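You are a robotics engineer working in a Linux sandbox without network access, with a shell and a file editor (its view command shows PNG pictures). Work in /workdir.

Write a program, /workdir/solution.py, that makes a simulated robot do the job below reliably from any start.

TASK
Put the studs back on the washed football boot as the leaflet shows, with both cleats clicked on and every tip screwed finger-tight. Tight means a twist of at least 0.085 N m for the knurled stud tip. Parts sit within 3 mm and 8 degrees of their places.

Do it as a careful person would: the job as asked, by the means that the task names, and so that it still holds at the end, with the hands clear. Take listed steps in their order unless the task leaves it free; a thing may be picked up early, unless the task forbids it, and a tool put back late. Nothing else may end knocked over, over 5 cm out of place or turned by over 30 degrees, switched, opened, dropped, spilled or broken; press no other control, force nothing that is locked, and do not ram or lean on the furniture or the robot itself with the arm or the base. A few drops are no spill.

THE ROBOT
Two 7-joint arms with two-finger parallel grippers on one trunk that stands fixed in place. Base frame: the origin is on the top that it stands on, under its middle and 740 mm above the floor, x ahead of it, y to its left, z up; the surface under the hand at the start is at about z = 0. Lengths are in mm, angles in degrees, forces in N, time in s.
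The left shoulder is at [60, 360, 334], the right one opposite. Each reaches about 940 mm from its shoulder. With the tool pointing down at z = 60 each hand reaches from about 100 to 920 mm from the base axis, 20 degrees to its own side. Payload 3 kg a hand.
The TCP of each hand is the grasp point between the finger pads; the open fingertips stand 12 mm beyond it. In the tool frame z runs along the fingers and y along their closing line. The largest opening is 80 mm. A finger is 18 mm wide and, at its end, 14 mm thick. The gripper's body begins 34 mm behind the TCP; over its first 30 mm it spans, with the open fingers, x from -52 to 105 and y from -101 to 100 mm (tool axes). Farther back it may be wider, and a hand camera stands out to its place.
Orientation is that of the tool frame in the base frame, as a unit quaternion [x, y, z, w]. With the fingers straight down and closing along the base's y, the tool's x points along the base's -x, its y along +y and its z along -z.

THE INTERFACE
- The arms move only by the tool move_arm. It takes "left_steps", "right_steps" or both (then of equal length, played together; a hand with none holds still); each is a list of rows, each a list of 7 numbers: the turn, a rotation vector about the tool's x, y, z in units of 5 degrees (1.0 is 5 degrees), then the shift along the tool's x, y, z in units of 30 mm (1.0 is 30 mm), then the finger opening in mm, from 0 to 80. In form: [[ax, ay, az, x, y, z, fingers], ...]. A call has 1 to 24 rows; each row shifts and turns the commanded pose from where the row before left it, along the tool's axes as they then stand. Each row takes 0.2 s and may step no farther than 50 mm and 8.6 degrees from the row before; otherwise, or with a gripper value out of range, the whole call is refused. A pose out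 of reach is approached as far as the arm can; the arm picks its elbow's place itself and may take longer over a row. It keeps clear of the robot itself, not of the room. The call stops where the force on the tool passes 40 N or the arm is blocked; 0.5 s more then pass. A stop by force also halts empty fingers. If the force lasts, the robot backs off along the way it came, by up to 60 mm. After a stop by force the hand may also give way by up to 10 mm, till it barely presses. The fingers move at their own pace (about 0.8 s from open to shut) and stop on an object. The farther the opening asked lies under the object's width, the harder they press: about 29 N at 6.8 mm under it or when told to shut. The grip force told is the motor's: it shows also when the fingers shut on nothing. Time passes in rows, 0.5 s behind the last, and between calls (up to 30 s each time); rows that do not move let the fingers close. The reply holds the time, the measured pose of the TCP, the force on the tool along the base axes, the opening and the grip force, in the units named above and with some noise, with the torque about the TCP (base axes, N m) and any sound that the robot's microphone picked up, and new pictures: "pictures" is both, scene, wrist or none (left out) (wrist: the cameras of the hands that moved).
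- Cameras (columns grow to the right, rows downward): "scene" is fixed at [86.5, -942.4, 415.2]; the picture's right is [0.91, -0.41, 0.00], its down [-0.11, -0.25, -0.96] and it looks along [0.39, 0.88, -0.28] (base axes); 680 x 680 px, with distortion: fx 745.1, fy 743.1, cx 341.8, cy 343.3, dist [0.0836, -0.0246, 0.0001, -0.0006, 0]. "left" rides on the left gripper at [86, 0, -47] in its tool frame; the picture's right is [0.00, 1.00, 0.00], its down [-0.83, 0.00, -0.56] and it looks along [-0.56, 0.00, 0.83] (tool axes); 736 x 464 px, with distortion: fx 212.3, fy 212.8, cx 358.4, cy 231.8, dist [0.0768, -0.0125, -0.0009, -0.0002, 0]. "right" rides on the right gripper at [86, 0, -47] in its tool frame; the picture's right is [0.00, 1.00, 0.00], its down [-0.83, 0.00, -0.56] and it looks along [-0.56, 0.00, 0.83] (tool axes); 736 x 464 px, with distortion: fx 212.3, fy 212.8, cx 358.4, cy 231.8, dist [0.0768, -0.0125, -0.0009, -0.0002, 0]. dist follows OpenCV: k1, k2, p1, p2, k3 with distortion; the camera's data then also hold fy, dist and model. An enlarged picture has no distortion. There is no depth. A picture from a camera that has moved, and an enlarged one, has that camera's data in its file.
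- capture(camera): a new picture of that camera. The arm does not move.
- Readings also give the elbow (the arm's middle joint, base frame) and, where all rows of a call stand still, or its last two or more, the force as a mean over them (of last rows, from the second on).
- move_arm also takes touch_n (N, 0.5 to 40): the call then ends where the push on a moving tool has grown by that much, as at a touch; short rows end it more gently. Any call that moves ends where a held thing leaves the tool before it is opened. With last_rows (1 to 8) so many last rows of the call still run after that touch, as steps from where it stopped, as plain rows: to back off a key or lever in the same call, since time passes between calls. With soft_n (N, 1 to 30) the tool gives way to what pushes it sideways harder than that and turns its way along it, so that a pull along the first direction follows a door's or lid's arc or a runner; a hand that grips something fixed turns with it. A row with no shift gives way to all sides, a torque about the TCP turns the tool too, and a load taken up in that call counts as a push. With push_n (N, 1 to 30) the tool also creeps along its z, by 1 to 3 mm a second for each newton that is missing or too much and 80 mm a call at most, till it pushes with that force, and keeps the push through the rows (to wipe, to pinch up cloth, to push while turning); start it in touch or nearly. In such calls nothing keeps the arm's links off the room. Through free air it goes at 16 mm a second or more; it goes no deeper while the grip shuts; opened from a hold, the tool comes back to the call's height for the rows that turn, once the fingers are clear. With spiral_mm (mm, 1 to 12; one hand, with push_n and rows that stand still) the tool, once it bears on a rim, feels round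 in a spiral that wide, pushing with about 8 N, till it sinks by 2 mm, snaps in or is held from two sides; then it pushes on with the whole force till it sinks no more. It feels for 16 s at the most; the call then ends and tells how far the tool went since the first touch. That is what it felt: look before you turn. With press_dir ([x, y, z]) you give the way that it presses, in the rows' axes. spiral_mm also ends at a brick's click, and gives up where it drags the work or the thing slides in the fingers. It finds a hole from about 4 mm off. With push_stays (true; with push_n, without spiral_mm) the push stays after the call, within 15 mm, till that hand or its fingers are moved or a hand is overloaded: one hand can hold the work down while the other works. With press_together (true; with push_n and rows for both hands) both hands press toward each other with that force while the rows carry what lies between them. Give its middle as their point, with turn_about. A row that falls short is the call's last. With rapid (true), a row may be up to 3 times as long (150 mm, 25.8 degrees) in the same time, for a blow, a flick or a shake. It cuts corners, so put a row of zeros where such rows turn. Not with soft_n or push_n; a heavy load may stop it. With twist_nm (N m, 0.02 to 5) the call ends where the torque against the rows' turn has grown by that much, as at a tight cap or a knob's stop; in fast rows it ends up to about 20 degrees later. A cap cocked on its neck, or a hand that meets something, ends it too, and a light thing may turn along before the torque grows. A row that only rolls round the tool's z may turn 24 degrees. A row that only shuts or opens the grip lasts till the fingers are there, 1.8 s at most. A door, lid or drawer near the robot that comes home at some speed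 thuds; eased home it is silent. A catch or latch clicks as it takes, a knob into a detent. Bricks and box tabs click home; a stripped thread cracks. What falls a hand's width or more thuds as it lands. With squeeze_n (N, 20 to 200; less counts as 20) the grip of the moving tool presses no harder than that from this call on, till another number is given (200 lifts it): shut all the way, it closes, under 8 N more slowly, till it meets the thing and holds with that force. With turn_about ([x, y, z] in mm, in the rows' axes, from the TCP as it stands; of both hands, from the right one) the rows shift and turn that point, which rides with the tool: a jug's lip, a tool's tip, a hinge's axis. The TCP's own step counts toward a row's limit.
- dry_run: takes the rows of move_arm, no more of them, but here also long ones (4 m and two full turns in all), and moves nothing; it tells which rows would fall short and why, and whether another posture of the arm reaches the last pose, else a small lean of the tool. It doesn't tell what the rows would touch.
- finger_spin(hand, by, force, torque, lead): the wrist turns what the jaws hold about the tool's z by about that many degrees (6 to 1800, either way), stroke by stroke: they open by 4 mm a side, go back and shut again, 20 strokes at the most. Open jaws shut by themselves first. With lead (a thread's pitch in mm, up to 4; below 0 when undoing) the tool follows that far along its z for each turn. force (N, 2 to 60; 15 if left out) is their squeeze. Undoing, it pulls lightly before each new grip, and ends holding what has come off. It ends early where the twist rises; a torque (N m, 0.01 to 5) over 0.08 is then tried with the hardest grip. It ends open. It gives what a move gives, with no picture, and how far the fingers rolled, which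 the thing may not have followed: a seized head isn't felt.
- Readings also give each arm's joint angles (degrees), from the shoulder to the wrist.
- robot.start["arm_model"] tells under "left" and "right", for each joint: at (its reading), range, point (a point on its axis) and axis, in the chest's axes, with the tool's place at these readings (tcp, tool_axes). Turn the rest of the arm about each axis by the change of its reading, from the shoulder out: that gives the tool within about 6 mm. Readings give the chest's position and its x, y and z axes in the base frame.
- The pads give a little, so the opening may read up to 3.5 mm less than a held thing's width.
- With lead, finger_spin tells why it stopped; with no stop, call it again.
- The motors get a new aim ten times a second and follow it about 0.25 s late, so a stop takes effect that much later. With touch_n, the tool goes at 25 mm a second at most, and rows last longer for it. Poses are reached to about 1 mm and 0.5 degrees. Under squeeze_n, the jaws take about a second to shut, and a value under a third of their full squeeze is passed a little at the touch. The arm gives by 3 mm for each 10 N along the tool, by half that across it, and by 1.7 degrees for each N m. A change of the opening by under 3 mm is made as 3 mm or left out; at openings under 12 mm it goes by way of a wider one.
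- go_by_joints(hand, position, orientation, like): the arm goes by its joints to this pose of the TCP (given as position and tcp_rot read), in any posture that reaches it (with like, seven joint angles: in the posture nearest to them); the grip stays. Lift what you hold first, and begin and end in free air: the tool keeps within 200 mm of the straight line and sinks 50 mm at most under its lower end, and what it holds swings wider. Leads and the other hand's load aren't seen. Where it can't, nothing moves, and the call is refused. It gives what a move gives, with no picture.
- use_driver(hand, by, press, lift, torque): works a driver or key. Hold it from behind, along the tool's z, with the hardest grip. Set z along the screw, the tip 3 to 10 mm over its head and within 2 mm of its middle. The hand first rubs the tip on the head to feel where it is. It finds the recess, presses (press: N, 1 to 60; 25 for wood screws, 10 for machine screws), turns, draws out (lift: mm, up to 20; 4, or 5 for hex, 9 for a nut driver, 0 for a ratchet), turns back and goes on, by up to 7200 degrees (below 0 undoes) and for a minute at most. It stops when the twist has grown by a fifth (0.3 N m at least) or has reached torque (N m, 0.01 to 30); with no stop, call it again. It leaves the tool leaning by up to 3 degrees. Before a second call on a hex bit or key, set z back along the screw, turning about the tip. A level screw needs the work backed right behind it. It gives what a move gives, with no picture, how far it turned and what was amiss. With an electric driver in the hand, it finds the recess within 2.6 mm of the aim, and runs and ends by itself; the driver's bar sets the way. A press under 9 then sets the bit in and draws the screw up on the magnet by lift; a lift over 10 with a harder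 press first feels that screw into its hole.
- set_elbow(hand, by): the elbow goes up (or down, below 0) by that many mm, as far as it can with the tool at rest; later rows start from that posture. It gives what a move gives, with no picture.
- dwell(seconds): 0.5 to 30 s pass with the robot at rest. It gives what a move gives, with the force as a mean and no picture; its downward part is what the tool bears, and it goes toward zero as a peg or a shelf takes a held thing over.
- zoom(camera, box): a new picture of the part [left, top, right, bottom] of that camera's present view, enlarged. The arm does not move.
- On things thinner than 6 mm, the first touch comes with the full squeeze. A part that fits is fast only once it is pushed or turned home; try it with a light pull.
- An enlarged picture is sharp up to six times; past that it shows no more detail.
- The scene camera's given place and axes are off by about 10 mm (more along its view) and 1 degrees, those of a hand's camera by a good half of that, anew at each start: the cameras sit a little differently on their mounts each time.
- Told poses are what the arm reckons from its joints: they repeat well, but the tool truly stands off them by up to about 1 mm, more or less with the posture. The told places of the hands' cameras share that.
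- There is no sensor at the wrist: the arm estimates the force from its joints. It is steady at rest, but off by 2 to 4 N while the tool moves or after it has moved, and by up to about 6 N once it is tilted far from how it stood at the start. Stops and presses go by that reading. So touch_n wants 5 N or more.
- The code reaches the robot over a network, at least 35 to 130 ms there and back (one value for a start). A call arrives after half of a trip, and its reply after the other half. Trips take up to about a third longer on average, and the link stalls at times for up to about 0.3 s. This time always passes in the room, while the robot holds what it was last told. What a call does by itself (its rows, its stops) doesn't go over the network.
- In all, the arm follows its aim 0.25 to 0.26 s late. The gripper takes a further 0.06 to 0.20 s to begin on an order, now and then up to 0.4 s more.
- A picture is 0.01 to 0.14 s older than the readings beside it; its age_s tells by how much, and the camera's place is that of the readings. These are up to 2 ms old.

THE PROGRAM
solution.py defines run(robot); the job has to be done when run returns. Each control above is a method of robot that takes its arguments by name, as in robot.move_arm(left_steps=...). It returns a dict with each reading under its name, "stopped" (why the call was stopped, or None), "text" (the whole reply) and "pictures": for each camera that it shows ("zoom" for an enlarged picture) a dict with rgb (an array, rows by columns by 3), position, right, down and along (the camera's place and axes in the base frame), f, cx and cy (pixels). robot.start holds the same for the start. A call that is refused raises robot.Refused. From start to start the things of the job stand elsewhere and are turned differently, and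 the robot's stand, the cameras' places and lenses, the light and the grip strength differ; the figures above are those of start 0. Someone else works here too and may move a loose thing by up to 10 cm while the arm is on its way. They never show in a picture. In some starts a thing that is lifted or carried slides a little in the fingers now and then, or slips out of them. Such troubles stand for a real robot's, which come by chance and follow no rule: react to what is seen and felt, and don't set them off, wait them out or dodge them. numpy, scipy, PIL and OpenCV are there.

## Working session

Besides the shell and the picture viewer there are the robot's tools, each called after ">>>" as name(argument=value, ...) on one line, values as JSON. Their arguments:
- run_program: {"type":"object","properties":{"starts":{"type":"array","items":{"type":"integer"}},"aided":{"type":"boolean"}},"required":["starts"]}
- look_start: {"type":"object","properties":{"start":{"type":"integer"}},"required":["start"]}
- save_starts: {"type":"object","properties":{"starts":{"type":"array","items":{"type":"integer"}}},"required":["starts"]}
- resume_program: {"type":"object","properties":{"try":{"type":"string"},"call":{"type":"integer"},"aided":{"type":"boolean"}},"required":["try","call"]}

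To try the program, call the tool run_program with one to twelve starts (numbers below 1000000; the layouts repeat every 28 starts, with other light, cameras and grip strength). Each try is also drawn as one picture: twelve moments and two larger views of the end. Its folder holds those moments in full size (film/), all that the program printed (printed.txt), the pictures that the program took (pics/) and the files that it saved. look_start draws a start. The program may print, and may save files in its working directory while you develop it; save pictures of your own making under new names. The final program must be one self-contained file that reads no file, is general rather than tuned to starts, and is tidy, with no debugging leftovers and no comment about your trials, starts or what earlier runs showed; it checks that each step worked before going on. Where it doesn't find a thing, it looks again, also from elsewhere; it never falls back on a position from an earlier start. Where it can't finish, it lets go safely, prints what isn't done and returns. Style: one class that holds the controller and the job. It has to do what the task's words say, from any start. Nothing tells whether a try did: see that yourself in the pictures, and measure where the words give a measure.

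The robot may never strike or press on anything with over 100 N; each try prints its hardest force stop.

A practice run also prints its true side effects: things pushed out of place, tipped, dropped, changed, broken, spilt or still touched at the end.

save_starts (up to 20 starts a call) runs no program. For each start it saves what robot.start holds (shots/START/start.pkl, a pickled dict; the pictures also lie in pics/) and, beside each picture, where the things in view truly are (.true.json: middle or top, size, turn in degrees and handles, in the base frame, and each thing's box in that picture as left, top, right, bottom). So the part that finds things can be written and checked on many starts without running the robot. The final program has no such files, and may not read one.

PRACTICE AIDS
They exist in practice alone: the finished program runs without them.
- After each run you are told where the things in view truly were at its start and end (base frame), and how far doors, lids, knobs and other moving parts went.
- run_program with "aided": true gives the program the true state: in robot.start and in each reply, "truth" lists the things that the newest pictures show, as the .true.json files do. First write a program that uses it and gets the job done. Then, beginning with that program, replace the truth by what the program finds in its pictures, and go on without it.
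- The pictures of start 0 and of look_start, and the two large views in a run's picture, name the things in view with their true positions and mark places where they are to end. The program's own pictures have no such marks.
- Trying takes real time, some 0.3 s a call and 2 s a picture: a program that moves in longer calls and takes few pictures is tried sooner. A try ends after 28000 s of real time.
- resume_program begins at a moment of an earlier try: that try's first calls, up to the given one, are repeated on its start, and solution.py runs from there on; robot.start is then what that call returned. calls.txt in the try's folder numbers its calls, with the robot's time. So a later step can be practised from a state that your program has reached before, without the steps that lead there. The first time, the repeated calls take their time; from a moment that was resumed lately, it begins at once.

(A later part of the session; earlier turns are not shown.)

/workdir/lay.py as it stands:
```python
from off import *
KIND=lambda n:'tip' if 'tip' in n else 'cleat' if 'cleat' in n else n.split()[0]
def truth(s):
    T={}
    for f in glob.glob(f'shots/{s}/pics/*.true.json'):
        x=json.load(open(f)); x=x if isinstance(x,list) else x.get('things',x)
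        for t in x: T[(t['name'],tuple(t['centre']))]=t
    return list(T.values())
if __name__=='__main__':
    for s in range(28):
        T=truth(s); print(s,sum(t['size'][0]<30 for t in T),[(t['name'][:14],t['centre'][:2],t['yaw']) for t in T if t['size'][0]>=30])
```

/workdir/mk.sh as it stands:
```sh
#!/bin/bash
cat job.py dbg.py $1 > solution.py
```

```bash
cd /workdir; cat /tmp/mock11.txt; pgrep -af mock.py; grep -n "np.interp(room\[door\]" job.py
```

```text
0 cpu158 picks21 stock5s/35legs/14 c[-78 144]:r-8 t[ -40 -342]:l-8 t[   3 -234]/180:r44 t[190 120]/90:l50 t[ -60 -122]:l-16 t[-81 -38]:l-16 t[ 74 113]:l-16
1 cpu246 picks20 stock5s/40legs/14 t[ -64 -365]:l-32b-1 R5/0s t[-72  32]:l-23b5 R3/4s R4/3s c[-83 159]:r8b0 c[-54 369]:l47 o[135 369]:l-8 R4/0s t[ -91 -311]:l-30 R4/0s
2 cpu191 picks20 stock5s/39legs/14 t[  86 -154]:r6b0c8 c[-89  71]:l-8 t[  25 -368]:r-8 t[  95 -125]:r-16 t[-87 -72]:l-8 R4/0s R4/1s t[88 88]:l-8
3 cpu153 picks17 stock4s/30legs/14 t[ -25 -232]:l2b11 t[  33 -362]:l-8 t[ -79 -129]:l-8
4 cpu106 picks19 stock4s/31legs/14 c[ 67 -86]:l-24 c[94 95]:l0 o[ 54 363]:r-8 t[ -59 -141]:l-8 t[120 -24]:r-8
5 cpu171 picks19 stock4s/41legs/14 t[ -57 -162]:l6b10 t[-87  -3]:r-18b-1c4 R5/5s R3/5s c[67 -1]/90:l-30 c[280 200]/90:l37 t[-73 -55]:r-24 R5/2s
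6 cpu158 picks21 stock4s/29legs/14 c[-27 155]:r-30 t[  66 -357]:r0 t[ -56 -268]:r-8 t[ 119 -243]:r0 t[ 89 -41]:l-8 stroke60 t[88 24]:r-8
7 cpu96 picks19 stock4s/35legs/14 c[124 -25]:r-8 c[82 97]:l-8 t[  33 -129]:l-24 t[ -81 -114]:l-8 R4/1s t[ 93 -98]:r-8
8 cpu145 picks19 stock4s/32legs/14 c[ 24 150]:r-34b0 c[183 186]:l0 t[-101 -134]/90:l30 R4/1s t[270 120]/90:l47 t[-74  20]:l-24 R5/5s R5/6s
9 cpu135 picks18 stock5s/41legs/14 t[  65 -146]:r-3b-3c4 w[ 57 160]:r0 t[ 94 -68]:l-8 t[-78 111]:r-8
10 cpu227 picks24 stock5s/37legs/14 t[ 79 -74]:r-25b-7c8 t[-59  63]:r-28b-7c14 R5/1s R4/1s c[-39 363]:l-8 o[  5 387]:l-8 R4/0s o[  5 337]:l-8 w[  6 287]:l0 w[ 55 337]:l-8 t[  25 -154]:r-24 t[-71 -66]:r-24
11 cpu227 picks21 stock4s/27legs/14 t[ -40 -115]/90:l39b-12c5 c[-82  57]:l-8 t[190  40]/90:l44 t[ -20 -388]:r-8 t[  37 -346]:l0 t[ -35 -335]:l-8 t[-65 -86]:l-24 R4/1s
12 cpu132 picks20 stock5s/37legs/14 c[  37 -135]:l-30 o[118 302]:r-8 t[ -78 -346]:l-8 t[ -30 -160]:l16 t[ 91 122]:r-8
1212:                "cost": way["cost"] + posture[1] + np.interp(room[door], [9, 14, 28], [3.5, 0.7, 0]) + 2 * alike ** 2}
```

```bash
sleep 575; tail -n +14 /tmp/mock11.txt
```

```text
13 cpu125 picks18 stock4s/31legs/14 R4/0s t[   8 -251]:l0 t[ -51 -131]:l-24 t[ 96 -68]:l-8 t[-64 -66]:l-30
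15 cpu166 picks20 stock4s/26legs/14 c[-38 406]:r0 t[  48 -397]:r-8 t[  61 -339]:l-8 t[ -41 -178]:l8 t[-95 -53]:l-8 t[122   6]:l-8
16 cpu116 picks20 stock5s/38legs/14 c[-71 106]:r-29b0 c[-74  60]:l-30 R5/2s t[  89 -314]:l0 t[ 108 -236]/180:r50 R4/6s t[-130 -200]/90:l50 R2/7s t[  56 -162]:r-8
14 cpu439 picks21 stock7s/44legs/14 c[-54 -89]:r49b-2c14 t[85 -8]:r-29b0 c[-80  52]:l-24 R4/2s t[-31  73]:r63b-2c28 R3/4s R4/3s t[ -18 -380]:r-8 t[  10 -346]:r-8 t[ 110 -111]:r24
17 cpu157 picks20 stock4s/29legs/14 c[-71  80]:l-30b0 R4/3s R4/3s c[137 -33]:r-8 t[ -45 -368]:r-8 t[   7 -363]:l-8 t[  96 -102]:r0 t[67 49]:r-24
18 cpu126 picks18 stock4s/35legs/14 t[ -14 -170]:l23b14 t[-104 -124]:l-3b17c25 R4/1s t[  62 -147]:r-8 t[ 62 -60]:l-30
19 cpu123 picks19 stock4s/39legs/14 t[  78 -103]:r-19b-2 c[-87 -43]:r-8 o[ 83 335]:r-8 t[102 -29]:l-8 R4/0s t[105  14]:r-8
```

```bash
for i in $(seq 57); do pgrep -f mock.py >/dev/null || break; sleep 10; done; tail -n +14 /tmp/mock11.txt | tail -n 12 | cut -c1-260
```

```text
15 cpu166 picks20 stock4s/26legs/14 c[-38 406]:r0 t[  48 -397]:r-8 t[  61 -339]:l-8 t[ -41 -178]:l8 t[-95 -53]:l-8 t[122   6]:l-8
16 cpu116 picks20 stock5s/38legs/14 c[-71 106]:r-29b0 c[-74  60]:l-30 R5/2s t[  89 -314]:l0 t[ 108 -236]/180:r50 R4/6s t[-130 -200]/90:l50 R2/7s t[  56 -162]:r-8
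14 cpu439 picks21 stock7s/44legs/14 c[-54 -89]:r49b-2c14 t[85 -8]:r-29b0 c[-80  52]:l-24 R4/2s t[-31  73]:r63b-2c28 R3/4s R4/3s t[ -18 -380]:r-8 t[  10 -346]:r-8 t[ 110 -111]:r24
17 cpu157 picks20 stock4s/29legs/14 c[-71  80]:l-30b0 R4/3s R4/3s c[137 -33]:r-8 t[ -45 -368]:r-8 t[   7 -363]:l-8 t[  96 -102]:r0 t[67 49]:r-24
18 cpu126 picks18 stock4s/35legs/14 t[ -14 -170]:l23b14 t[-104 -124]:l-3b17c25 R4/1s t[  62 -147]:r-8 t[ 62 -60]:l-30
19 cpu123 picks19 stock4s/39legs/14 t[  78 -103]:r-19b-2 c[-87 -43]:r-8 o[ 83 335]:r-8 t[102 -29]:l-8 R4/0s t[105  14]:r-8
20 cpu116 picks20 stock4s/31legs/14 c[128   4]:r-8 c[-68 369]:l47 t[ -35 -364]:l-8 t[  40 -326]/135:r37 t[190 120]/90:l50 t[ 121 -225]/90:r50
21 cpu151 picks23 stock4s/34legs/14 c[-76 327]:l-8 t[ -36 -216]:r0 w[ 94 106]:r0 t[ -40 -134]:l-24 t[ -73 -117]:r-8 t[123 -37]:r-8 R4/0s t[116  39]:r-8 R4/1s
22 cpu100 picks16 stock4s/30legs/14 t[ -27 -134]:l33b-13 t[109   0]:l-8
23 cpu170 picks22 stock4s/39legs/14 t[ -60 -210]:l37b8c10 o[-31 399]:r-8 t[ 125 -341]:r0 R4/0s t[ -66 -325]:r50 t[ 96 -76]:l-8 t[111 -13]:r-8 t[59 81]:r-30
24 cpu154 picks19 stock5s/37legs/14 t[   6 -148]:l25b11 t[  61 -141]:l5b-15 w[-20 175]:r-8 R5/0s t[94 98]/90:l-8 t[190  40]/90:l50
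25 cpu238 picks24 stock4s/41legs/14 t[-72 -12]:r45b-11c18 R3/3s jump52 R4/3s c[-47 159]:r30 o[-45 387]:r-8 t[ 109 -383]:r-8 t[ -33 -342]:r30 stroke70 t[  87 -126]:l-8
```

```bash
cd /workdir; pgrep -f mock.py; grep -c . /tmp/mock11.txt; grep -E "BAD|Trying|^2[67] " /tmp/mock11.txt | cut -c1-260; ls runs | tail -3
```

```text
29
26 cpu242 picks22 stock4s/34legs/14 t[ -70 -240]:l-24c6 c[-63 183]:r10b0 t[-24 190]/90:r-6b9 c[ 35 188]:r-8 t[330 160]/90:r47 t[  36 -382]:r-8 t[  59 -174]:l16 t[ -56 -157]:l47
27 cpu133 picks20 stock4s/33legs/14 c[-68  56]:l-31b0c4 R4/5s R3/5s c[-85  99]:r-8 t[ -90 -257]:l-8 t[ -53 -207]:l0 R4/0s t[ 96 -88]:r0 jump47 t[-86 -74]:l-8
Trying again: there is no free way for the left arm
042_start72
042_start73
042_start81
```

```bash
cd /workdir && cp job.py v/job_043.py && ./mk.sh && python3 -c "import ast;ast.parse(open('solution.py').read())"
```

```text
(no output)
```

>>> run_program(starts=[109,98,103,105,107,108,111,91,93,110,102,100])

```text
start 109: the program ran to its end; ended at 3198 s after 1570 calls; force stops 0; side effects: none; picture: runs/043_start109/film.png
truly, at the start (base frame, mm): orange stud collar middle [145.0, 237.0, 21.0], turned -74.0 degrees; white stud collar middle [172.0, 140.0, 20.0], turned -74.0 degrees; white stud collar middle [186.0, 92.0, 20.0], turned -74.0 degrees; white stud collar middle [193.0, 250.0, 20.0], turned -74.0 degrees; white stud collar middle [207.0, 202.0, 20.0], turned -74.0 degrees; blue cleat middle [340.0, 75.0, 7.0], turned -17.0 degrees; blue cleat middle [143.0, 9.0, 7.0], turned -21.0 degrees; knurled stud tip middle [277.0, -276.0, 8.0], turned 105.0 degrees; knurled stud tip middle [299.0, -533.0, 8.0], turned 123.0 degrees; knurled stud tip middle [344.0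, -93.0, 8.0], turned -124.0 degrees; knurled stud tip middle [321.0, -188.0, 8.0], turned -34.0 degrees; knurled stud tip middle [157.0, -492.0, 8.0], turned 37.0 degrees; boot leaflet middle [511.0, -423.0, 133.0], turned -92.0 degrees
truly, at the end (base frame, mm): orange stud collar middle [216.0, -60.0, 149.0], turned -28.0 degrees; orange stud collar middle [175.0, -58.0, 149.0], turned -88.0 degrees; white stud collar middle [164.0, -154.0, 147.0], turned 172.0 degrees; white stud collar middle [220.0, -156.0, 147.0], turned 16.0 degrees; white stud collar middle [219.0, -201.0, 147.0], turned 100.0 degrees; white stud collar middle [162.0, -199.0, 147.0], turned 9.0 degrees; blue cleat middle [191.0, -177.0, 150.0], turned 61.0 degrees; blue cleat middle [186.0, -240.0, 150.0], turned -57.0 degrees; knurled stud tip middle [162.0, -199.0, 152.0], turned -34.0 degrees; knurled stud tip middle [220.0, -156.0, 153.0], turned 157.0 degrees; knurled stud tip middle [220.0, -201.0, 152.0], turned 160.0 degrees; knurled stud tip middle [216.0, -60.0, 156.0], turned 85.0 degrees; knurled stud tip middle [174.0, -58.0, 156.0], turned 113.0 degrees; knurled stud tip middle [164.0, -154.0, 153.0], turned -3.0 degrees
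Trying again: the left camera does not find the boot and the leaflet
Trying again: the cleat slipped out of the fingers
Trying again: the tip slipped out of the fingers
Trying again: the tip slipped out of the fingers
Trying again: the tip slipped out of the fingers
All studs are on the boot.
clock 3198.2 done 14

start 98: the program ran to its end; ended at 1883 s after 1004 calls; force stops 1, the hardest at 63 N; side effects: none; picture: runs/043_start98/film.png
truly, at the start (base frame, mm): orange stud collar middle [381.0, 212.0, 21.0], turned -130.0 degrees; orange stud collar middle [349.0, 174.0, 21.0], turned -130.0 degrees; white stud collar middle [317.0, 135.0, 20.0], turned -130.0 degrees; white stud collar middle [285.0, 97.0, 20.0], turned -130.0 degrees; white stud collar middle [420.0, 180.0, 20.0], turned -130.0 degrees; white stud collar middle [388.0, 142.0, 20.0], turned -130.0 degrees; blue cleat middle [210.0, -98.0, 7.0], turned -94.0 degrees; blue cleat middle [236.0, -239.0, 7.0], turned -20.0 degrees; knurled stud tip middle [335.0, -522.0, 8.0], turned -105.0 degrees; knurled stud tip middle [259.0, -77.0, 18.0], turned -143.0 degrees; knurled stud tip middle [400.0, -261.0, 8.0], turned 6.0 degrees; knurled stud tip middle [375.0, -158.0, 8.0], turned -97.0 degrees; knurled stud tip middle [300.0, -496.0, 8.0], turned 85.0 degrees; knurled stud tip middle [272.0, -530.0, 8.0], turned 158.0 degrees; boot leaflet middle [566.0, -318.0, 133.0], turned -89.0 degrees; football boot middle [290.0, -150.0, 96.0], turned -90.0 degrees
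truly, at the end (base frame, mm): orange stud collar middle [312.0, -60.0, 149.0], turned -145.0 degrees; orange stud collar middle [270.0, -60.0, 149.0], turned 105.0 degrees; white stud collar middle [263.0, -156.0, 147.0], turned 114.0 degrees; white stud collar middle [318.0, -156.0, 147.0], turned -37.0 degrees; white stud collar middle [319.0, -201.0, 146.0], turned -56.0 degrees; white stud collar middle [261.0, -201.0, 147.0], turned -158.0 degrees; blue cleat middle [287.0, -241.0, 150.0], turned -158.0 degrees; blue cleat middle [290.0, -179.0, 150.0], turned -137.0 degrees; knurled stud tip middle [262.0, -156.0, 153.0], turned 95.0 degrees; knurled stud tip middle [270.0, -60.0, 156.0], turned 22.0 degrees; knurled stud tip middle [319.0, -201.0, 152.0], turned 71.0 degrees; knurled stud tip middle [312.0, -60.0, 156.0], turned -130.0 degrees; knurled stud tip middle [261.0, -201.0, 152.0], turned -71.0 degrees; knurled stud tip middle [318.0, -156.0, 153.0], turned -47.0 degrees
Trying again: the right hand met something
All studs are on the boot.
clock 1883.3 done 14

start 103: the program ran to its end; ended at 1800 s after 1019 calls; force stops 0; side effects: none; picture: runs/043_start103/film.png
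truly, at the start (base frame, mm): orange stud collar middle [373.0, 385.0, 21.0], turned -112.0 degrees; orange stud collar middle [354.0, 338.0, 21.0], turned -112.0 degrees; white stud collar middle [335.0, 292.0, 20.0], turned -112.0 degrees; white stud collar middle [317.0, 246.0, 20.0], turned -112.0 degrees; white stud collar middle [419.0, 366.0, 20.0], turned -112.0 degrees; white stud collar middle [400.0, 320.0, 20.0], turned -112.0 degrees; blue cleat middle [203.0, 7.0, 7.0], turned 28.0 degrees; blue cleat middle [229.0, 269.0, 7.0], turned -14.0 degrees; knurled stud tip middle [342.0, -319.0, 8.0], turned 168.0 degrees; knurled stud tip middle [368.0, -53.0, 8.0], turned 86.0 degrees; knurled stud tip middle [207.0, -141.0, 8.0], turned 20.0 degrees; knurled stud tip middle [392.0, 21.0, 8.0], turned -24.0 degrees; knurled stud tip middle [395.0, 64.0, 8.0], turned -155.0 degrees; knurled stud tip middle [265.0, -305.0, 8.0], turned 171.0 degrees; boot leaflet middle [542.0, -258.0, 133.0], turned -79.0 degrees; football boot middle [290.0, 50.0, 96.0], turned -90.0 degrees
truly, at the end (base frame, mm): orange stud collar middle [309.0, 142.0, 149.0], turned -103.0 degrees; orange stud collar middle [266.0, 141.0, 149.0], turned -4.0 degrees; white stud collar middle [261.0, 44.0, 147.0], turned 158.0 degrees; white stud collar middle [316.0, 45.0, 147.0], turned 51.0 degrees; white stud collar middle [318.0, 0.0, 146.0], turned -18.0 degrees; white stud collar middle [260.0, -1.0, 147.0], turned -152.0 degrees; blue cleat middle [289.0, 22.0, 150.0], turned -55.0 degrees; blue cleat middle [287.0, -40.0, 150.0], turned 38.0 degrees; knurled stud tip middle [308.0, 141.0, 156.0], turned 156.0 degrees; knurled stud tip middle [266.0, 140.0, 156.0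], turned -163.0 degrees; knurled stud tip middle [316.0, 45.0, 153.0], turned 47.0 degrees; knurled stud tip middle [260.0, -1.0, 152.0], turned -9.0 degrees; knurled stud tip middle [318.0, 0.0, 152.0], turned 85.0 degrees; knurled stud tip middle [260.0, 44.0, 153.0], turned -13.0 degrees
All studs are on the boot.
clock 1799.8 done 14

start 105: the program ran to its end; ended at 1831 s after 1039 calls; force stops 0; side effects: none; picture: runs/043_start105/film.png
truly, at the start (base frame, mm): orange stud collar middle [380.0, 406.0, 21.0], turned -88.0 degrees; orange stud collar middle [381.0, 356.0, 21.0], turned -88.0 degrees; white stud collar middle [383.0, 306.0, 20.0], turned -88.0 degrees; white stud collar middle [384.0, 256.0, 20.0], turned -88.0 degrees; white stud collar middle [430.0, 407.0, 20.0], turned -88.0 degrees; white stud collar middle [431.0, 357.0, 20.0], turned -88.0 degrees; blue cleat middle [214.0, 477.0, 7.0], turned -103.0 degrees; blue cleat middle [423.0, 517.0, 7.0], turned 6.0 degrees; knurled stud tip middle [406.0, 189.0, 8.0], turned 38.0 degrees; knurled stud tip middle [349.0, -239.0, 8.0], turned -89.0 degrees; knurled stud tip middle [217.0, 33.0, 8.0], turned 77.0 degrees; knurled stud tip middle [413.0, 113.0, 8.0], turned 28.0 degrees; football boot middle [290.0, 150.0, 96.0], turned -90.0 degrees; boot leaflet middle [541.0, -180.0, 133.0], turned -86.0 degrees
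truly, at the end (base frame, mm): orange stud collar middle [314.0, 242.0, 149.0], turned -91.0 degrees; orange stud collar middle [272.0, 242.0, 149.0], turned 169.0 degrees; white stud collar middle [263.0, 148.0, 147.0], turned -156.0 degrees; white stud collar middle [319.0, 101.0, 147.0], turned 91.0 degrees; white stud collar middle [261.0, 102.0, 147.0], turned -84.0 degrees; white stud collar middle [318.0, 146.0, 147.0], turned 136.0 degrees; blue cleat middle [286.0, 61.0, 150.0], turned -126.0 degrees; blue cleat middle [290.0, 124.0, 150.0], turned 24.0 degrees; knurled stud tip middle [319.0, 101.0, 152.0], turned -152.0 degrees; knurled stud tip middle [272.0, 243.0, 156.0], turned -27.0 degrees; knurled stud tip middle [319.0, 146.0, 153.0], turned 50.0 degrees; knurled stud tip middle [261.0, 102.0, 152.0], turned -128.0 degrees; knurled stud tip middle [263.0, 147.0, 153.0], turned -27.0 degrees; knurled stud tip middle [314.0, 242.0, 156.0], turned 122.0 degrees
All studs are on the boot.
clock 1830.5 done 14

start 107: the program ran to its end; ended at 2108 s after 1224 calls; force stops 1, the hardest at 40 N; side effects: none; picture: runs/043_start107/film.png
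truly, at the start (base frame, mm): orange stud collar middle [209.0, 299.0, 21.0], turned -108.0 degrees; orange stud collar middle [193.0, 252.0, 21.0], turned -108.0 degrees; white stud collar middle [177.0, 204.0, 20.0], turned -108.0 degrees; white stud collar middle [162.0, 157.0, 20.0], turned -108.0 degrees; white stud collar middle [256.0, 284.0, 20.0], turned -108.0 degrees; white stud collar middle [240.0, 236.0, 20.0], turned -108.0 degrees; blue cleat middle [388.0, 105.0, 7.0], turned -163.0 degrees; blue cleat middle [369.0, 13.0, 7.0], turned -34.0 degrees; knurled stud tip middle [180.0, -310.0, 8.0], turned 9.0 degrees; knurled stud tip middle [365.0, -441.0, 8.0], turned -120.0 degrees; boot leaflet middle [514.0, -338.0, 133.0], turned -96.0 degrees
truly, at the end (base frame, mm): orange stud collar middle [258.0, -10.0, 149.0], turned -90.0 degrees; orange stud collar middle [215.0, -11.0, 149.0], turned -147.0 degrees; white stud collar middle [210.0, -107.0, 147.0], turned -114.0 degrees; white stud collar middle [210.0, -152.0, 147.0], turned -8.0 degrees; white stud collar middle [268.0, -151.0, 146.0], turned -123.0 degrees; white stud collar middle [266.0, -106.0, 147.0], turned 124.0 degrees; blue cleat middle [237.0, -192.0, 150.0], turned -109.0 degrees; blue cleat middle [239.0, -129.0, 150.0], turned 58.0 degrees; knurled stud tip middle [268.0, -151.0, 152.0], turned 5.0 degrees; knurled stud tip middle [266.0, -106.0, 152.0], turned 85.0 degrees; knurled stud tip middle [216.0, -11.0, 156.0], turned -138.0 degrees; knurled stud tip middle [258.0, -10.0, 156.0], turned 127.0 degrees; knurled stud tip middle [210.0, -152.0, 152.0], turned -81.0 degrees; knurled stud tip middle [210.0, -107.0, 153.0], turned 76.0 degrees
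Trying again: the fingers met something beside the tip
Trying again: the white collar slipped out of the fingers
Trying again: the white collar has come off its bush
All studs are on the boot.
clock 2108.2 done 14

start 108: the program ran to its end; ended at 1773 s after 1025 calls; force stops 0; side effects: none; picture: runs/043_start108/film.png
truly, at the start (base frame, mm): orange stud collar middle [286.0, 274.0, 21.0], turned -96.0 degrees; orange stud collar middle [281.0, 224.0, 21.0], turned -96.0 degrees; blue cleat middle [385.0, 229.0, 7.0], turned 98.0 degrees; knurled stud tip middle [384.0, 48.0, 7.0], turned -95.0 degrees; knurled stud tip middle [424.0, -92.0, 8.0], turned 47.0 degrees; knurled stud tip middle [439.0, -54.0, 8.0], turned -87.0 degrees; football boot middle [290.0, -50.0, 96.0], turned -90.0 degrees; boot leaflet middle [510.0, -399.0, 133.0], turned -83.0 degrees
truly, at the end (base frame, mm): orange stud collar middle [316.0, 41.0, 149.0], turned -180.0 degrees; orange stud collar middle [274.0, 42.0, 149.0], turned 130.0 degrees; white stud collar middle [261.0, -98.0, 147.0], turned -168.0 degrees; white stud collar middle [319.0, -101.0, 147.0], turned -94.0 degrees; white stud collar middle [319.0, -55.0, 147.0], turned 167.0 degrees; white stud collar middle [264.0, -53.0, 147.0], turned 174.0 degrees; blue cleat middle [291.0, -77.0, 150.0], turned 0.0 degrees; blue cleat middle [285.0, -139.0, 150.0], turned 14.0 degrees; knurled stud tip middle [261.0, -98.0, 152.0], turned -117.0 degrees; knurled stud tip middle [274.0, 42.0, 156.0], turned -138.0 degrees; knurled stud tip middle [319.0, -101.0, 152.0], turned -145.0 degrees; knurled stud tip middle [320.0, -56.0, 153.0], turned 53.0 degrees; knurled stud tip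 middle [316.0, 41.0, 156.0], turned -67.0 degrees; knurled stud tip middle [264.0, -53.0, 153.0], turned 118.0 degrees
Trying again: the tip slipped out of the fingers
All studs are on the boot.
clock 1773.0 done 14

start 111: the program ran to its end; ended at 1829 s after 1042 calls; force stops 0; side effects: none; picture: runs/043_start111/film.png
truly, at the start (base frame, mm): orange stud collar middle [275.0, 327.0, 21.0], turned -130.0 degrees; orange stud collar middle [243.0, 289.0, 21.0], turned -130.0 degrees; white stud collar middle [211.0, 250.0, 20.0], turned -130.0 degrees; white stud collar middle [180.0, 212.0, 20.0], turned -130.0 degrees; white stud collar middle [314.0, 295.0, 20.0], turned -130.0 degrees; white stud collar middle [282.0, 257.0, 20.0], turned -130.0 degrees; blue cleat middle [222.0, 6.0, 7.0], turned -4.0 degrees; blue cleat middle [205.0, 49.0, 7.0], turned -159.0 degrees; knurled stud tip middle [204.0, -124.0, 8.0], turned 115.0 degrees; knurled stud tip middle [424.0, -50.0, 8.0], turned -108.0 degrees; knurled stud tip middle [386.0, -138.0, 8.0], turned 43.0 degrees; knurled stud tip middle [382.0, -317.0, 8.0], turned 164.0 degrees; knurled stud tip middle [237.0, -257.0, 8.0], turned 161.0 degrees; knurled stud tip middle [200.0, -307.0, 8.0], turned 92.0 degrees; boot leaflet middle [593.0, -263.0, 133.0], turned -96.0 degrees; football boot middle [290.0, -50.0, 96.0], turned -90.0 degrees
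truly, at the end (base frame, mm): orange stud collar middle [314.0, 40.0, 149.0], turned 132.0 degrees; orange stud collar middle [273.0, 42.0, 149.0], turned -122.0 degrees; white stud collar middle [260.0, -99.0, 147.0], turned -44.0 degrees; white stud collar middle [318.0, -101.0, 147.0], turned 101.0 degrees; white stud collar middle [318.0, -56.0, 147.0], turned 99.0 degrees; white stud collar middle [262.0, -54.0, 147.0], turned -109.0 degrees; blue cleat middle [290.0, -77.0, 150.0], turned -98.0 degrees; blue cleat middle [285.0, -139.0, 150.0], turned 118.0 degrees; knurled stud tip middle [260.0, -99.0, 152.0], turned 49.0 degrees; knurled stud tip middle [318.0, -100.0, 152.0], turned 105.0 degrees; knurled stud tip middle [318.0, -55.0, 153.0], turned -113.0 degrees; knurled stud tip middle [272.0, 42.0, 156.0], turned 170.0 degrees; knurled stud tip middle [314.0, 41.0, 156.0], turned 165.0 degrees; knurled stud tip middle [262.0, -54.0, 153.0], turned -107.0 degrees
All studs are on the boot.
clock 1829.0 done 14

start 91: the program ran to its end; ended at 1864 s after 1053 calls; force stops 0; side effects: none; picture: runs/043_start91/film.png
truly, at the start (base frame, mm): orange stud collar middle [363.0, 374.0, 21.0], turned -83.0 degrees; orange stud collar middle [369.0, 324.0, 21.0], turned -83.0 degrees; white stud collar middle [375.0, 275.0, 20.0], turned -83.0 degrees; white stud collar middle [381.0, 225.0, 20.0], turned -83.0 degrees; white stud collar middle [412.0, 380.0, 20.0], turned -83.0 degrees; white stud collar middle [419.0, 331.0, 20.0], turned -83.0 degrees; blue cleat middle [414.0, 25.0, 7.0], turned -27.0 degrees; blue cleat middle [372.0, 147.0, 7.0], turned -95.0 degrees; knurled stud tip middle [383.0, -48.0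, 8.0], turned 106.0 degrees; knurled stud tip middle [408.0, -173.0, 8.0], turned 99.0 degrees; boot leaflet middle [583.0, -150.0, 133.0], turned -88.0 degrees; peg board middle [397.0, 303.0, 10.0], turned -83.0 degrees; football boot middle [290.0, 50.0, 96.0], turned -90.0 degrees
truly, at the end (base frame, mm): orange stud collar middle [314.0, 137.0, 149.0], turned 135.0 degrees; orange stud collar middle [271.0, 138.0, 149.0], turned 111.0 degrees; white stud collar middle [318.0, 41.0, 147.0], turned 112.0 degrees; white stud collar middle [262.0, 42.0, 147.0], turned -118.0 degrees; white stud collar middle [317.0, -4.0, 146.0], turned -6.0 degrees; white stud collar middle [259.0, -2.0, 146.0], turned -104.0 degrees; blue cleat middle [289.0, 19.0, 150.0], turned 36.0 degrees; blue cleat middle [284.0, -43.0, 150.0], turned -5.0 degrees; knurled stud tip middle [271.0, 138.0, 156.0], turned -79.0 degrees; knurled stud tip middle [313.0, 137.0, 156.0], turned 70.0 degrees; knurled stud tip middle [318.0, 41.0, 153.0], turned 74.0 degrees; knurled stud tip middle [259.0, -2.0, 152.0], turned 57.0 degrees; knurled stud tip middle [262.0, 42.0, 153.0], turned -5.0 degrees; knurled stud tip middle [317.0, -4.0, 152.0], turned 104.0 degrees
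Trying again: the fingers missed the tip
All studs are on the boot.
clock 1864.5 done 14

start 93: the program ran to its end; ended at 1688 s after 903 calls; force stops 0; side effects: none; picture: runs/043_start93/film.png
truly, at the start (base frame, mm): orange stud collar middle [401.0, 350.0, 21.0], turned -111.0 degrees; orange stud collar middle [383.0, 304.0, 21.0], turned -111.0 degrees; white stud collar middle [365.0, 257.0, 20.0], turned -111.0 degrees; white stud collar middle [347.0, 210.0, 20.0], turned -111.0 degrees; white stud collar middle [448.0, 332.0, 20.0], turned -111.0 degrees; white stud collar middle [430.0, 286.0, 20.0], turned -111.0 degrees; blue cleat middle [211.0, 238.0, 7.0], turned -25.0 degrees; blue cleat middle [436.0, 99.0, 7.0], turned 29.0 degrees; knurled stud tip middle [223.0, -313.0, 8.0], turned 146.0 degrees; knurled stud tip middle [200.0, -164.0, 8.0], turned -103.0 degrees; knurled stud tip middle [384.0, -18.0, 8.0], turned 174.0 degrees; knurled stud tip middle [212.0, 161.0, 8.0], turned -97.0 degrees; knurled stud tip middle [355.0, -96.0, 8.0], turned -38.0 degrees; knurled stud tip middle [258.0, -338.0, 8.0], turned 133.0 degrees; football boot middle [290.0, 50.0, 96.0], turned -90.0 degrees; boot leaflet middle [495.0, -317.0, 133.0], turned -87.0 degrees
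truly, at the end (base frame, mm): orange stud collar middle [307.0, 140.0, 149.0], turned 93.0 degrees; orange stud collar middle [264.0, 139.0, 149.0], turned 144.0 degrees; white stud collar middle [260.0, 44.0, 147.0], turned 156.0 degrees; white stud collar middle [318.0, 0.0, 146.0], turned -126.0 degrees; white stud collar middle [260.0, -1.0, 147.0], turned -73.0 degrees; white stud collar middle [316.0, 45.0, 147.0], turned 55.0 degrees; blue cleat middle [287.0, -41.0, 150.0], turned 9.0 degrees; blue cleat middle [289.0, 22.0, 150.0], turned 116.0 degrees; knurled stud tip middle [260.0, 44.0, 153.0], turned -6.0 degrees; knurled stud tip middle [316.0, 45.0, 153.0], turned 172.0 degrees; knurled stud tip middle [260.0, -1.0, 152.0], turned 53.0 degrees; knurled stud tip middle [318.0, 0.0, 152.0], turned -73.0 degrees; knurled stud tip middle [265.0, 140.0, 156.0], turned 105.0 degrees; knurled stud tip middle [307.0, 141.0, 156.0], turned -3.0 degrees
Trying again: the tip does not reach its bush
Trying again: the tip slipped out of the fingers
All studs are on the boot.
clock 1688.1 done 14

start 110: the program ran to its end; ended at 1966 s after 1040 calls; force stops 0; side effects: none; picture: runs/043_start110/film.png
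truly, at the start (base frame, mm): orange stud collar middle [313.0, 352.0, 21.0], turned -125.0 degrees; orange stud collar middle [285.0, 311.0, 21.0], turned -125.0 degrees; white stud collar middle [256.0, 270.0, 20.0], turned -125.0 degrees; white stud collar middle [228.0, 229.0, 20.0], turned -125.0 degrees; white stud collar middle [354.0, 323.0, 20.0], turned -125.0 degrees; white stud collar middle [326.0, 282.0, 20.0], turned -125.0 degrees; blue cleat middle [225.0, 188.0, 7.0], turned 46.0 degrees; blue cleat middle [127.0, 183.0, 7.0], turned 33.0 degrees; knurled stud tip middle [166.0, 190.0, 7.0], turned 167.0 degrees; knurled stud tip middle [249.0, -174.0, 8.0], turned 70.0 degrees; knurled stud tip middle [120.0, -240.0, 8.0], turned 96.0 degrees; knurled stud tip middle [134.0, -157.0, 8.0], turned 52.0 degrees; knurled stud tip middle [322.0, -66.0, 8.0], turned -115.0 degrees; knurled stud tip middle [226.0, -382.0, 8.0], turned -116.0 degrees; football boot middle [190.0, 0.0, 96.0], turned -90.0 degrees; boot leaflet middle [511.0, -215.0, 133.0], turned -97.0 degrees
truly, at the end (base frame, mm): orange stud collar middle [215.0, 88.0, 149.0], turned 111.0 degrees; orange stud collar middle [173.0, 90.0, 149.0], turned 115.0 degrees; white stud collar middle [219.0, -8.0, 147.0], turned 136.0 degrees; white stud collar middle [163.0, -6.0, 147.0], turned -89.0 degrees; white stud collar middle [218.0, -53.0, 146.0], turned 32.0 degrees; white stud collar middle [161.0, -51.0, 146.0], turned -91.0 degrees; blue cleat middle [185.0, -92.0, 150.0], turned -42.0 degrees; blue cleat middle [190.0, -30.0, 150.0], turned -140.0 degrees; knurled stud tip middle [163.0, -6.0, 153.0], turned 83.0 degrees; knurled stud tip middle [160.0, -51.0, 152.0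], turned -10.0 degrees; knurled stud tip middle [173.0, 89.0, 156.0], turned -58.0 degrees; knurled stud tip middle [218.0, -53.0, 152.0], turned -86.0 degrees; knurled stud tip middle [215.0, 88.0, 156.0], turned -81.0 degrees; knurled stud tip middle [219.0, -8.0, 153.0], turned 180.0 degrees
All studs are on the boot.
clock 1966.3 done 14

start 102: the program ran to its end; ended at 2689 s after 1248 calls; force stops 2, the hardest at 40 N; side effects: none; picture: runs/043_start102/film.png
truly, at the start (base frame, mm): orange stud collar middle [214.0, 276.0, 21.0], turned -121.0 degrees; orange stud collar middle [188.0, 233.0, 21.0], turned -121.0 degrees; white stud collar middle [162.0, 190.0, 20.0], turned -121.0 degrees; white stud collar middle [136.0, 148.0, 20.0], turned -121.0 degrees; white stud collar middle [257.0, 249.0, 20.0], turned -121.0 degrees; white stud collar middle [230.0, 207.0, 20.0], turned -121.0 degrees; blue cleat middle [437.0, 224.0, 7.0], turned -111.0 degrees; blue cleat middle [444.0, 82.0, 7.0], turned -44.0 degrees; knurled stud tip middle [352.0, -110.0, 8.0], turned -116.0 degrees; knurled stud tip middle [414.0, -301.0, 8.0], turned 33.0 degrees; knurled stud tip middle [352.0, -197.0, 8.0], turned 24.0 degrees; knurled stud tip middle [186.0, -174.0, 8.0], turned 99.0 degrees; knurled stud tip middle [402.0, -95.0, 8.0], turned 142.0 degrees; knurled stud tip middle [276.0, -220.0, 8.0], turned 80.0 degrees; boot leaflet middle [581.0, -274.0, 133.0], turned -82.0 degrees; football boot middle [290.0, -50.0, 96.0], turned -90.0 degrees
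truly, at the end (base frame, mm): orange stud collar middle [275.0, 43.0, 149.0], turned 176.0 degrees; orange stud collar middle [317.0, 41.0, 149.0], turned 178.0 degrees; white stud collar middle [319.0, -54.0, 147.0], turned 171.0 degrees; white stud collar middle [264.0, -53.0, 147.0], turned -110.0 degrees; white stud collar middle [262.0, -98.0, 147.0], turned -76.0 degrees; white stud collar middle [319.0, -100.0, 147.0], turned 73.0 degrees; blue cleat middle [286.0, -139.0, 150.0], turned -80.0 degrees; blue cleat middle [291.0, -76.0, 150.0], turned 38.0 degrees; knurled stud tip middle [261.0, -98.0, 152.0], turned -163.0 degrees; knurled stud tip middle [319.0, -100.0, 152.0], turned 42.0 degrees; knurled stud tip middle [320.0, -55.0, 153.0], turned -67.0 degrees; knurled stud tip middle [275.0, 43.0, 156.0], turned -160.0 degrees; knurled stud tip middle [264.0, -53.0, 153.0], turned -123.0 degrees; knurled stud tip middle [317.0, 41.0, 156.0], turned 73.0 degrees
Trying again: the left hand met something
Trying again: the fingers met something beside the tip
Trying again: the tip does not stand in its bush
Trying again: the fingers missed the tip
All studs are on the boot.
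clock 2688.8 done 14

start 100: the program ran to its end; ended at 1720 s after 981 calls; force stops 1, the hardest at 83 N; side effects: none; picture: runs/043_start100/film.png
truly, at the start (base frame, mm): orange stud collar middle [419.0, 330.0, 21.0], turned -98.0 degrees; orange stud collar middle [412.0, 280.0, 21.0], turned -98.0 degrees; white stud collar middle [405.0, 231.0, 20.0], turned -98.0 degrees; white stud collar middle [398.0, 181.0, 20.0], turned -98.0 degrees; white stud collar middle [468.0, 323.0, 20.0], turned -98.0 degrees; white stud collar middle [461.0, 273.0, 20.0], turned -98.0 degrees; blue cleat middle [216.0, 110.0, 7.0], turned 79.0 degrees; blue cleat middle [219.0, 156.0, 7.0], turned 37.0 degrees; knurled stud tip middle [346.0, -112.0, 8.0], turned -158.0 degrees; knurled stud tip middle [237.0, -245.0, 8.0], turned -72.0 degrees; knurled stud tip middle [398.0, -186.0, 8.0], turned -5.0 degrees; knurled stud tip middle [379.0, -264.0, 8.0], turned -90.0 degrees; knurled stud tip middle [237.0, -277.0, 8.0], turned 1.0 degrees; knurled stud tip middle [396.0, -155.0, 8.0], turned 36.0 degrees; boot leaflet middle [624.0, -182.0, 133.0], turned -86.0 degrees; football boot middle [290.0, 50.0, 96.0], turned -90.0 degrees
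truly, at the end (base frame, mm): orange stud collar middle [272.0, 144.0, 149.0], turned 79.0 degrees; orange stud collar middle [314.0, 143.0, 149.0], turned 91.0 degrees; white stud collar middle [262.0, 48.0, 147.0], turned -127.0 degrees; white stud collar middle [318.0, 46.0, 147.0], turned 77.0 degrees; white stud collar middle [260.0, 3.0, 147.0], turned -103.0 degrees; white stud collar middle [318.0, 1.0, 147.0], turned 24.0 degrees; blue cleat middle [285.0, -38.0, 150.0], turned -136.0 degrees; blue cleat middle [290.0, 24.0, 150.0], turned -174.0 degrees; knurled stud tip middle [318.0, 1.0, 152.0], turned 43.0 degrees; knurled stud tip middle [314.0, 142.0, 156.0], turned 130.0 degrees; knurled stud tip middle [260.0, 3.0, 152.0], turned -127.0 degrees; knurled stud tip middle [319.0, 46.0, 153.0], turned -127.0 degrees; knurled stud tip middle [272.0, 143.0, 156.0], turned -174.0 degrees; knurled stud tip middle [263.0, 48.0, 153.0], turned 137.0 degrees
Trying again: the left arm was held up on its way
All studs are on the boot.
clock 1720.1 done 14
```

```bash
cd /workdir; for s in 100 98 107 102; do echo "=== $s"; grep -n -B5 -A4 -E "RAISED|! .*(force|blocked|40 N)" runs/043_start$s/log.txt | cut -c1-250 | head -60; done
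```

```text
=== 100
31-367  next_step  -> None DONE boot[289.   50.8   0.5] cpu39
32-367   plan_fetch 1 <l [  0 -30   0   6   9] c3.8 (cleat [215.  109.2   7. ]  2.00)> 
33-389   examine left -> (cleat [214.  110.4   7. ]  2.00) k16 w21.1  
34-395     descend [ 0.2  0.3 -0.2] 
35-398    check_grip left -> (cleat [5.5 1.5 7.4] [-0.56, -0.0, -0.83] 0.56) k17 w12.9  
36:421    travel RAISED Trouble('the left arm was held up on its way') p[ 322.9 -200.   733.4] F[ 3.3 -0.8 -3.7] w12.5 g35.0 [ -45.1  -38.    77.    64.9 -163.3  -33.2    2.9]
37:421   put_aside RAISED Trouble('the left arm was held up on its way') p[ 322.9 -200.   733.4] F[ 3.3 -0.8 -3.7] w12.5 g35.0
38:421  next_step RAISED Trouble('the left arm was held up on its way') 
39-421   check_grip left -> (cleat [2.9 0.8 7.8] [-0.46, -0.0, -0.89] 0.56) k18 w12.5  
40-451  put_aside left left right -> None <l [] c3.3 (cleat [ 160.  -149.2    7. ]  2.00)> 
41-451   plan_fetch 1 <l [264   0   0   0   0] c0.8 (cleat [ 160.  -149.2    7. ]  2.00)> 
42-467   examine left -> (cleat [ 159.9 -147.8    7. ]  2.00) k19 w20.7  
--
170-1329  next_step  -> None DONE boot[289.6  49.8   0.4] cpu12
171-1329   plan_fetch 2 <r [328  47   0  -6   9] c3.9 (tip [ 397.1 -186.1    8. ]  2.00)> 
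172-1345   examine right -> (tip [ 397.5 -186.1    8. ]  2.00) k54 w21.1  
173-1352     descend [-0.2 -0.3 -0.4] 
174-1354    check_grip right -> (tip [-4.3  0.3  8.3] [-0.73, -0.0, 0.68] 0.51) k55 w12.5  
175:1374    ! move_arm [] stopped in row 11 (right hand): the force on the tool passed its limit at 83 N (the readings are from after th
176-1377   put_aside right left right -> None <r [] c4.0 (tip [ 160.  -150.2    6.8] [0.77, -0.64, 0.0] 2.00)> cpu5
177-1377   plan_fetch 2 <l [-40  50   0  -2   9] c3.2 (tip [ 160.  -150.2    6.8] [0.77, -0.64, 0.0] 2.00)> 
178-1398   examine left -> (tip [ 157.9 -147.9    6.8] [0.76, -0.65, 0.0] 2.00) k56 w21.1  
179-1404     descend [ 0.3 -0.1 -0.1] 
=== 98
10-158   examine left -> (cleat [209.5 -99.3   7. ]  2.00) k8 w80.1  
11-166   examine left -> (tip [259.2 -78.1  18. ]  2.00) k9 w80.1  
12-166  survey [[ 190.6 -148.5] [ 360.6  101.5] [ 410.6 -148.5] [ 360.6  -> None {'peg board': '[352.4 137.   50.5]', 'block': '[ 355.9 -334.7  100.4]'} w[317 135]1.8 w[285  97]1.8 w[387 142]1.7 w[419 180]1.7 o[349 174]1.6 o[381 212]1.6 t[ 273 -530]2
13-166   plan_fetch 3 <r [293  49  -1  -5  10] c13.0 (cleat [ 235.2 -240.     7. ]  2.00)> cpu17
14-211   examine right -> (cleat [ 236.8 -238.7    7. ]  2.00) k10 w21.0  
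15:213   ! move_arm [] stopped in row 2 (right hand): the force on the tool passed its limit at 63 N (the readings are from after the
16:213   pick RAISED Trouble('the right hand met something') p[ 239.8 -247.    27.5] F[-1.3 -6.7  2.3] w21.0 g0.0 [  2.7  15.4   2.6 168.   76.9  48.   -5.1]
17:213  next_step RAISED Trouble('the right hand met something') 
18-214   plan_fetch 3 <r [216 -30   2  -6   9] c3.2 (tip [ 375.5 -157.5    8. ]  2.00)> cpu23
19-254   examine right -> (tip [ 375.1 -157.7    8. ]  2.00) k11 w21.0  
20-260     descend [-0.2  0.1 -0.4] 
21-263    check_grip right -> (tip [-5.6  0.5 12.3] [-0.45, 0.0, -0.89] 0.74) k12 w12.6  
=== 107
11-189   examine left -> (cleat [388.3 104.7   7. ]  2.00) k9 w79.9  
12-189  survey [[ 140.   -98.7] [ 310.   151.3] [ 360.   -98.7] [ 310.   -> None {'peg board': '[210.3 219.7  71.6]', 'block': '[ 270.5 -350.2   90. ]'} w[178 205]1.7 w[241 236]1.7 w[162 156]1.7 w[256 284]1.7 o[193 252]1.6 o[209 300]1.6 t[ 365 -441]2
13-189   plan_fetch 1 <l [162 -25   4  -6   9] c17.6 (tip [ 179.7 -310.1    8. ]  2.00)> cpu18
14-228   examine left -> (tip [ 179.9 -309.6    8. ]  2.00) k10 w21.1  
15-236     descend [ -3.6  -0.2 -10.2] 
16:236   pick RAISED Trouble('the fingers met something beside the tip') p[ 190.1 -314.2   27.3] F[-0.8  0.9 -1.5] w21.1 g0.0 [  51.9   65.4   33.9   70.4  -13.4   68.6 -119.1]
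17:236  next_step RAISED Trouble('the fingers met something beside the tip') 
18-238   plan_fetch 1 <l [333  38   5   2  10] c14.6 (tip [ 179.9 -309.6    8. ]  2.00)> cpu20
19-275   examine left -> (tip [ 180. -310.    8.]  2.00) k11 w21.1  
20-282     descend [-0.1 -0.3 -0.8] 
21-285    check_grip left -> (tip [ 1.4  0.3 12.8] [0.59, 0.0, -0.81] 0.72) k12 w12.2  
--
124-962  next_step  -> None DONE boot[ 239.2 -101.2   -0.1] cpu7
125-962   plan_fetch 2 <r [256   0   0   0   0] c0.8 (white [162.  155.8  19.5]  1.70)> 
126-984   examine right -> (white [162.1 157.4  19.5]  2.00) k41 w25.2  
127-990     descend [-0.1 -0.4 -0.3] 
128-993    check_grip right -> (white [ 0.5 -0.  10.1]  0.61) k42 w16.3  
129:1011    ! move_arm [] stopped in row 1 (right hand): the force on the tool passed its limit at 40 N (the readings are from after the
130-1012   put_aside right left -> None <r [] c0.6 (white [440.   18.8   3.5]  2.00)> 
131-1012   plan_fetch 2 <l [144   0   0   0   0] c0.4 (white [440.   18.8   3.5]  2.00)> 
132-1032   examine left -> (white [441.4  19.    3.5]  2.00) k43 w25.2  
133-1038     descend [ 0.2  0.6 -0.8] 
134:1048   travel RAISED Trouble('the white collar slipped out of the fingers') p[409.1 -33.4 118.4] F[ 0.   1.  -1.1] w0.0 g31.5 [  44.9   17.7    5.1  130.1  -21.1   36.1 -123.2]
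135:1048  next_step RAISED Trouble('the white collar slipped out of the fingers') 
136-1071   examine left -> (white [440.4  13.9   3.5]  2.00) k44 w0.0  
137-1071  survey [409.1 -33.4 118.4] -> None {'peg board': '[211.6 218.5  71.6]', 'block': '[ 270.5 -350.2   90. ]'} t[ 174 -426]2.0 t[ 336 -176]2.0 t[ 351 -113]2.0 t[299 -19]2.0 w[258 283]1.6 w[440  14]2.0 
138-1086    excess left white [-29.  -50.  146.4] -> -1.9  
139-1092    survey [ 210.5 -151.7  146.6] -> None {'peg board': '[211.6 218.5  71.6]', 'block': '[ 270.6 -350.7   90. ]'} t[ 174 -426]2.0 t[ 336 -176]2.0 t[ 351 -113]2.0 t[299 -19]2.0 w[440  14]2.0 w[258 283]1.6 
--
220-1773   plan_fetch 1 <l [144   0   0   0   0] c0.3 (tip [440.   18.1   8. ]  2.00)> 
221-1790   examine left -> (tip [440.8  18.5   8. ]  2.00) k68 w21.1  
222-1796     descend [ 0.5 -0.3  0. ] 
223-1812     check_grip left -> (tip [-1.1  0.1 10.7]  0.67) k69 w12.6  
224-1812      bare [ 270.  -150.   146.6] -> True  
225:1812     sight_seat RAISED Trouble('the white collar has come off its bush') p[ 268.5 -152.6  204.2] F[ 0.6  1.1 -0.5] w12.6 g41.1
226:1812    offer RAISED Trouble('the white collar has come off its bush') p[ 268.5 -152.6  204.2] F[ 0.6  1.1 -0.5] w12.6 g41.1
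227:1812   screw_in RAISED Trouble('the white collar has come off its bush') p[ 268.5 -152.6  204.2] F[ 0.6  1.1 -0.5] w12.6 g41.1
228:1812  next_step RAISED Trouble('the white collar has come off its bush') 
229-1813   check_grip left -> (tip [-1.2  0.  10.7]  0.67) k70 w12.6  
230-1828  put_aside left left right -> None <l [] c0.3 (tip [440.   20.6   8. ]  2.00)> 
231-1841    excess left white [ 29.  -50.  146.4] -> -1.9  
232-1857     examine left -> (white [319.7 -83.7   3.5]  2.00) k71 w0.0  
=== 102
17-256     descend [ 0.8  0.1 -0.2] 
18-259    check_grip left -> (tip [-5.7 -0.3 10.2] [0.42, -0.0, -0.91] 0.69) k13 w12.6  
19-283   put_aside left left right -> None <l [] c0.2 (tip [560.   69.9   8. ]  2.00)> 
20-283   plan_fetch 2 <l [111  -1  17   6   8] c28.3 (tip [ 186.1 -173.3    8. ]  2.00)> cpu16
21-325   examine left -> (tip [ 185.5 -173.     8. ]  2.00) k14 w20.7  
22:328   ! move_arm [] stopped in row 2 (left hand): the force on the tool passed its limit at 40 N (the readings are from after the 
23:328   pick RAISED Trouble('the left hand met something') p[ 175.4 -167.1   33.9] F[-0.2 -1.  -1.4] w20.7 g0.1 [  93.1   32.3  -12.5  123.6  -19.8   31.1 -149.3]
24:328  next_step RAISED Trouble('the left hand met something') 
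25-329   plan_fetch 2 <r [305 -34  -1  -6   9] c22.0 (tip [ 185.5 -173.     8. ]  2.00)> cpu36
26-372   examine right -> (tip [ 186. -175.    8.]  2.00) k15 w20.7  
27-375   plan_fetch 2 <l [291   0 -16  -6   8] c26.9 (tip [ 186. -175.    8.]  2.00)> cpu32
28-420   examine left -> (tip [ 186.2 -173.4    8. ]  2.00) k16 w20.7  
29-422   plan_fetch 2 <l [114  -3  17   6  10] c30.7 (tip [ 186.2 -173.4    8. ]  2.00)> cpu33
30-462   examine left -> (tip [ 185.4 -173.3    8. ]  2.00) k17 w20.7  
31:466   ! move_arm [] stopped in row 2 (left hand): the force on the tool passed its limit at 40 N (the readings are from after the 
32-466     descend [ 0.5 -1.2 -5.7] STOP
33:466   pick RAISED Trouble('the fingers met something beside the tip') p[ 180.  -170.7   26. ] F[-1.   0.6 -1.9] w20.7 g0.1 [  87.2   34.    -6.9  120.4  -23.9   35.2 -144.9]
34:466  next_step RAISED Trouble('the fingers met something beside the tip') 
35-468   plan_fetch 2 <l [292   0 -17  -5   9] c26.0 (tip [ 185.4 -173.3    8. ]  2.00)> cpu31
36-509   examine left -> (tip [ 185.9 -173.2    8. ]  2.00) k18 w20.7  
37-515     descend [-0.5 -0.3  0.4] 
38-518    check_grip left -> (tip [-5.8 -0.2 11.5]  0.58) k19 w12.6  
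--
166-1473      bare [261.5 -57.8 146.7] -> False  
167-1473     sight_seat right [-28.   -5.  146.4] -> [261.5 -57.8 146.7] k52 w12.3  
168-1478       descend [-0.1 -0.2 -2.8] 
169-1480    offer right [-28.   -5.  146.4] -> None p[260.9 -57.1 167.5] F[ 0.3 -0.4 -2.1] w12.9 g38.2 sunk-0.9 held[ 0.   0.7 10.8] 
170-1487    ! move_arm ['heard: thud'] None
171:1489   screw_in RAISED Trouble('the tip does not stand in its bush') p[261.2 -57.2 166.9] F[ 1.6  2.  -2. ] w0.0 g29.8
172:1489  next_step RAISED Trouble('the tip does not stand in its bush') 
173-1506    excess left tip [-28.   -5.  146.4] -> -3.0  
174-1520     examine left -> None k53 w0.0  
175-1520    survey [261.6 -56.4 146.6] -> None {'peg board': '[197.4 197.1  59. ]', 'block': '[ 223.6 -248.1  112.4]'} t[ 352 -198]2.0 t[ 352 -109]2.0 t[402 -96]2.0 w[323 -82]2.0 
176-1520   make_good left tip [-28.   -5.  146.4] -> False  
--
251-2223   plan_fetch 2 <l [344  61   4  -6  10] c4.7 (tip [330.6  58.6  18.8] [-0.71, 0.02, -0.71] 2.00)> cpu31
252-2263   examine left -> (tip [329.9  60.1  18. ]  2.00) k89 w22.1  
253-2265   plan_fetch 2 <l [351  62  -1  -6  10] c3.0 (tip [329.9  60.1  18. ]  2.00)> cpu36
254-2297   examine left -> (tip [330.1  60.   18. ]  2.00) k90 w22.1  
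255-2304     descend [-0.2 -0.2 -0.1] 
256:2306   pick RAISED Trouble('the fingers missed the tip') p[336.7  58.9  29.5] F[ 2.  -0.2 -2.8] w21.0 g0.0 [ 24.5  43.1  11.4 112.   18.1  82.9  17.7]
257:2306  next_step RAISED Trouble('the fingers missed the tip') 
258-2308   plan_fetch 2 <r [188 -38   0  -5   9] c4.6 (tip [330.1  60.   18. ]  2.00)> cpu34
259-2349   examine right -> None k91 w20.7  
260-2370    examine left -> (tip [209.1 -92.4   6.8] [0.06, 1.0, 0.0] 2.00) k92 w21.0  
261-2370   survey [330.1  60.   18. ] -> None {'peg board': '[197.1 196.   58.6]', 'block': '[211.2 214.9  58.5]'} w[323 -82]2.0 t[259  66]2.0 t[209 -92]2.0 
```

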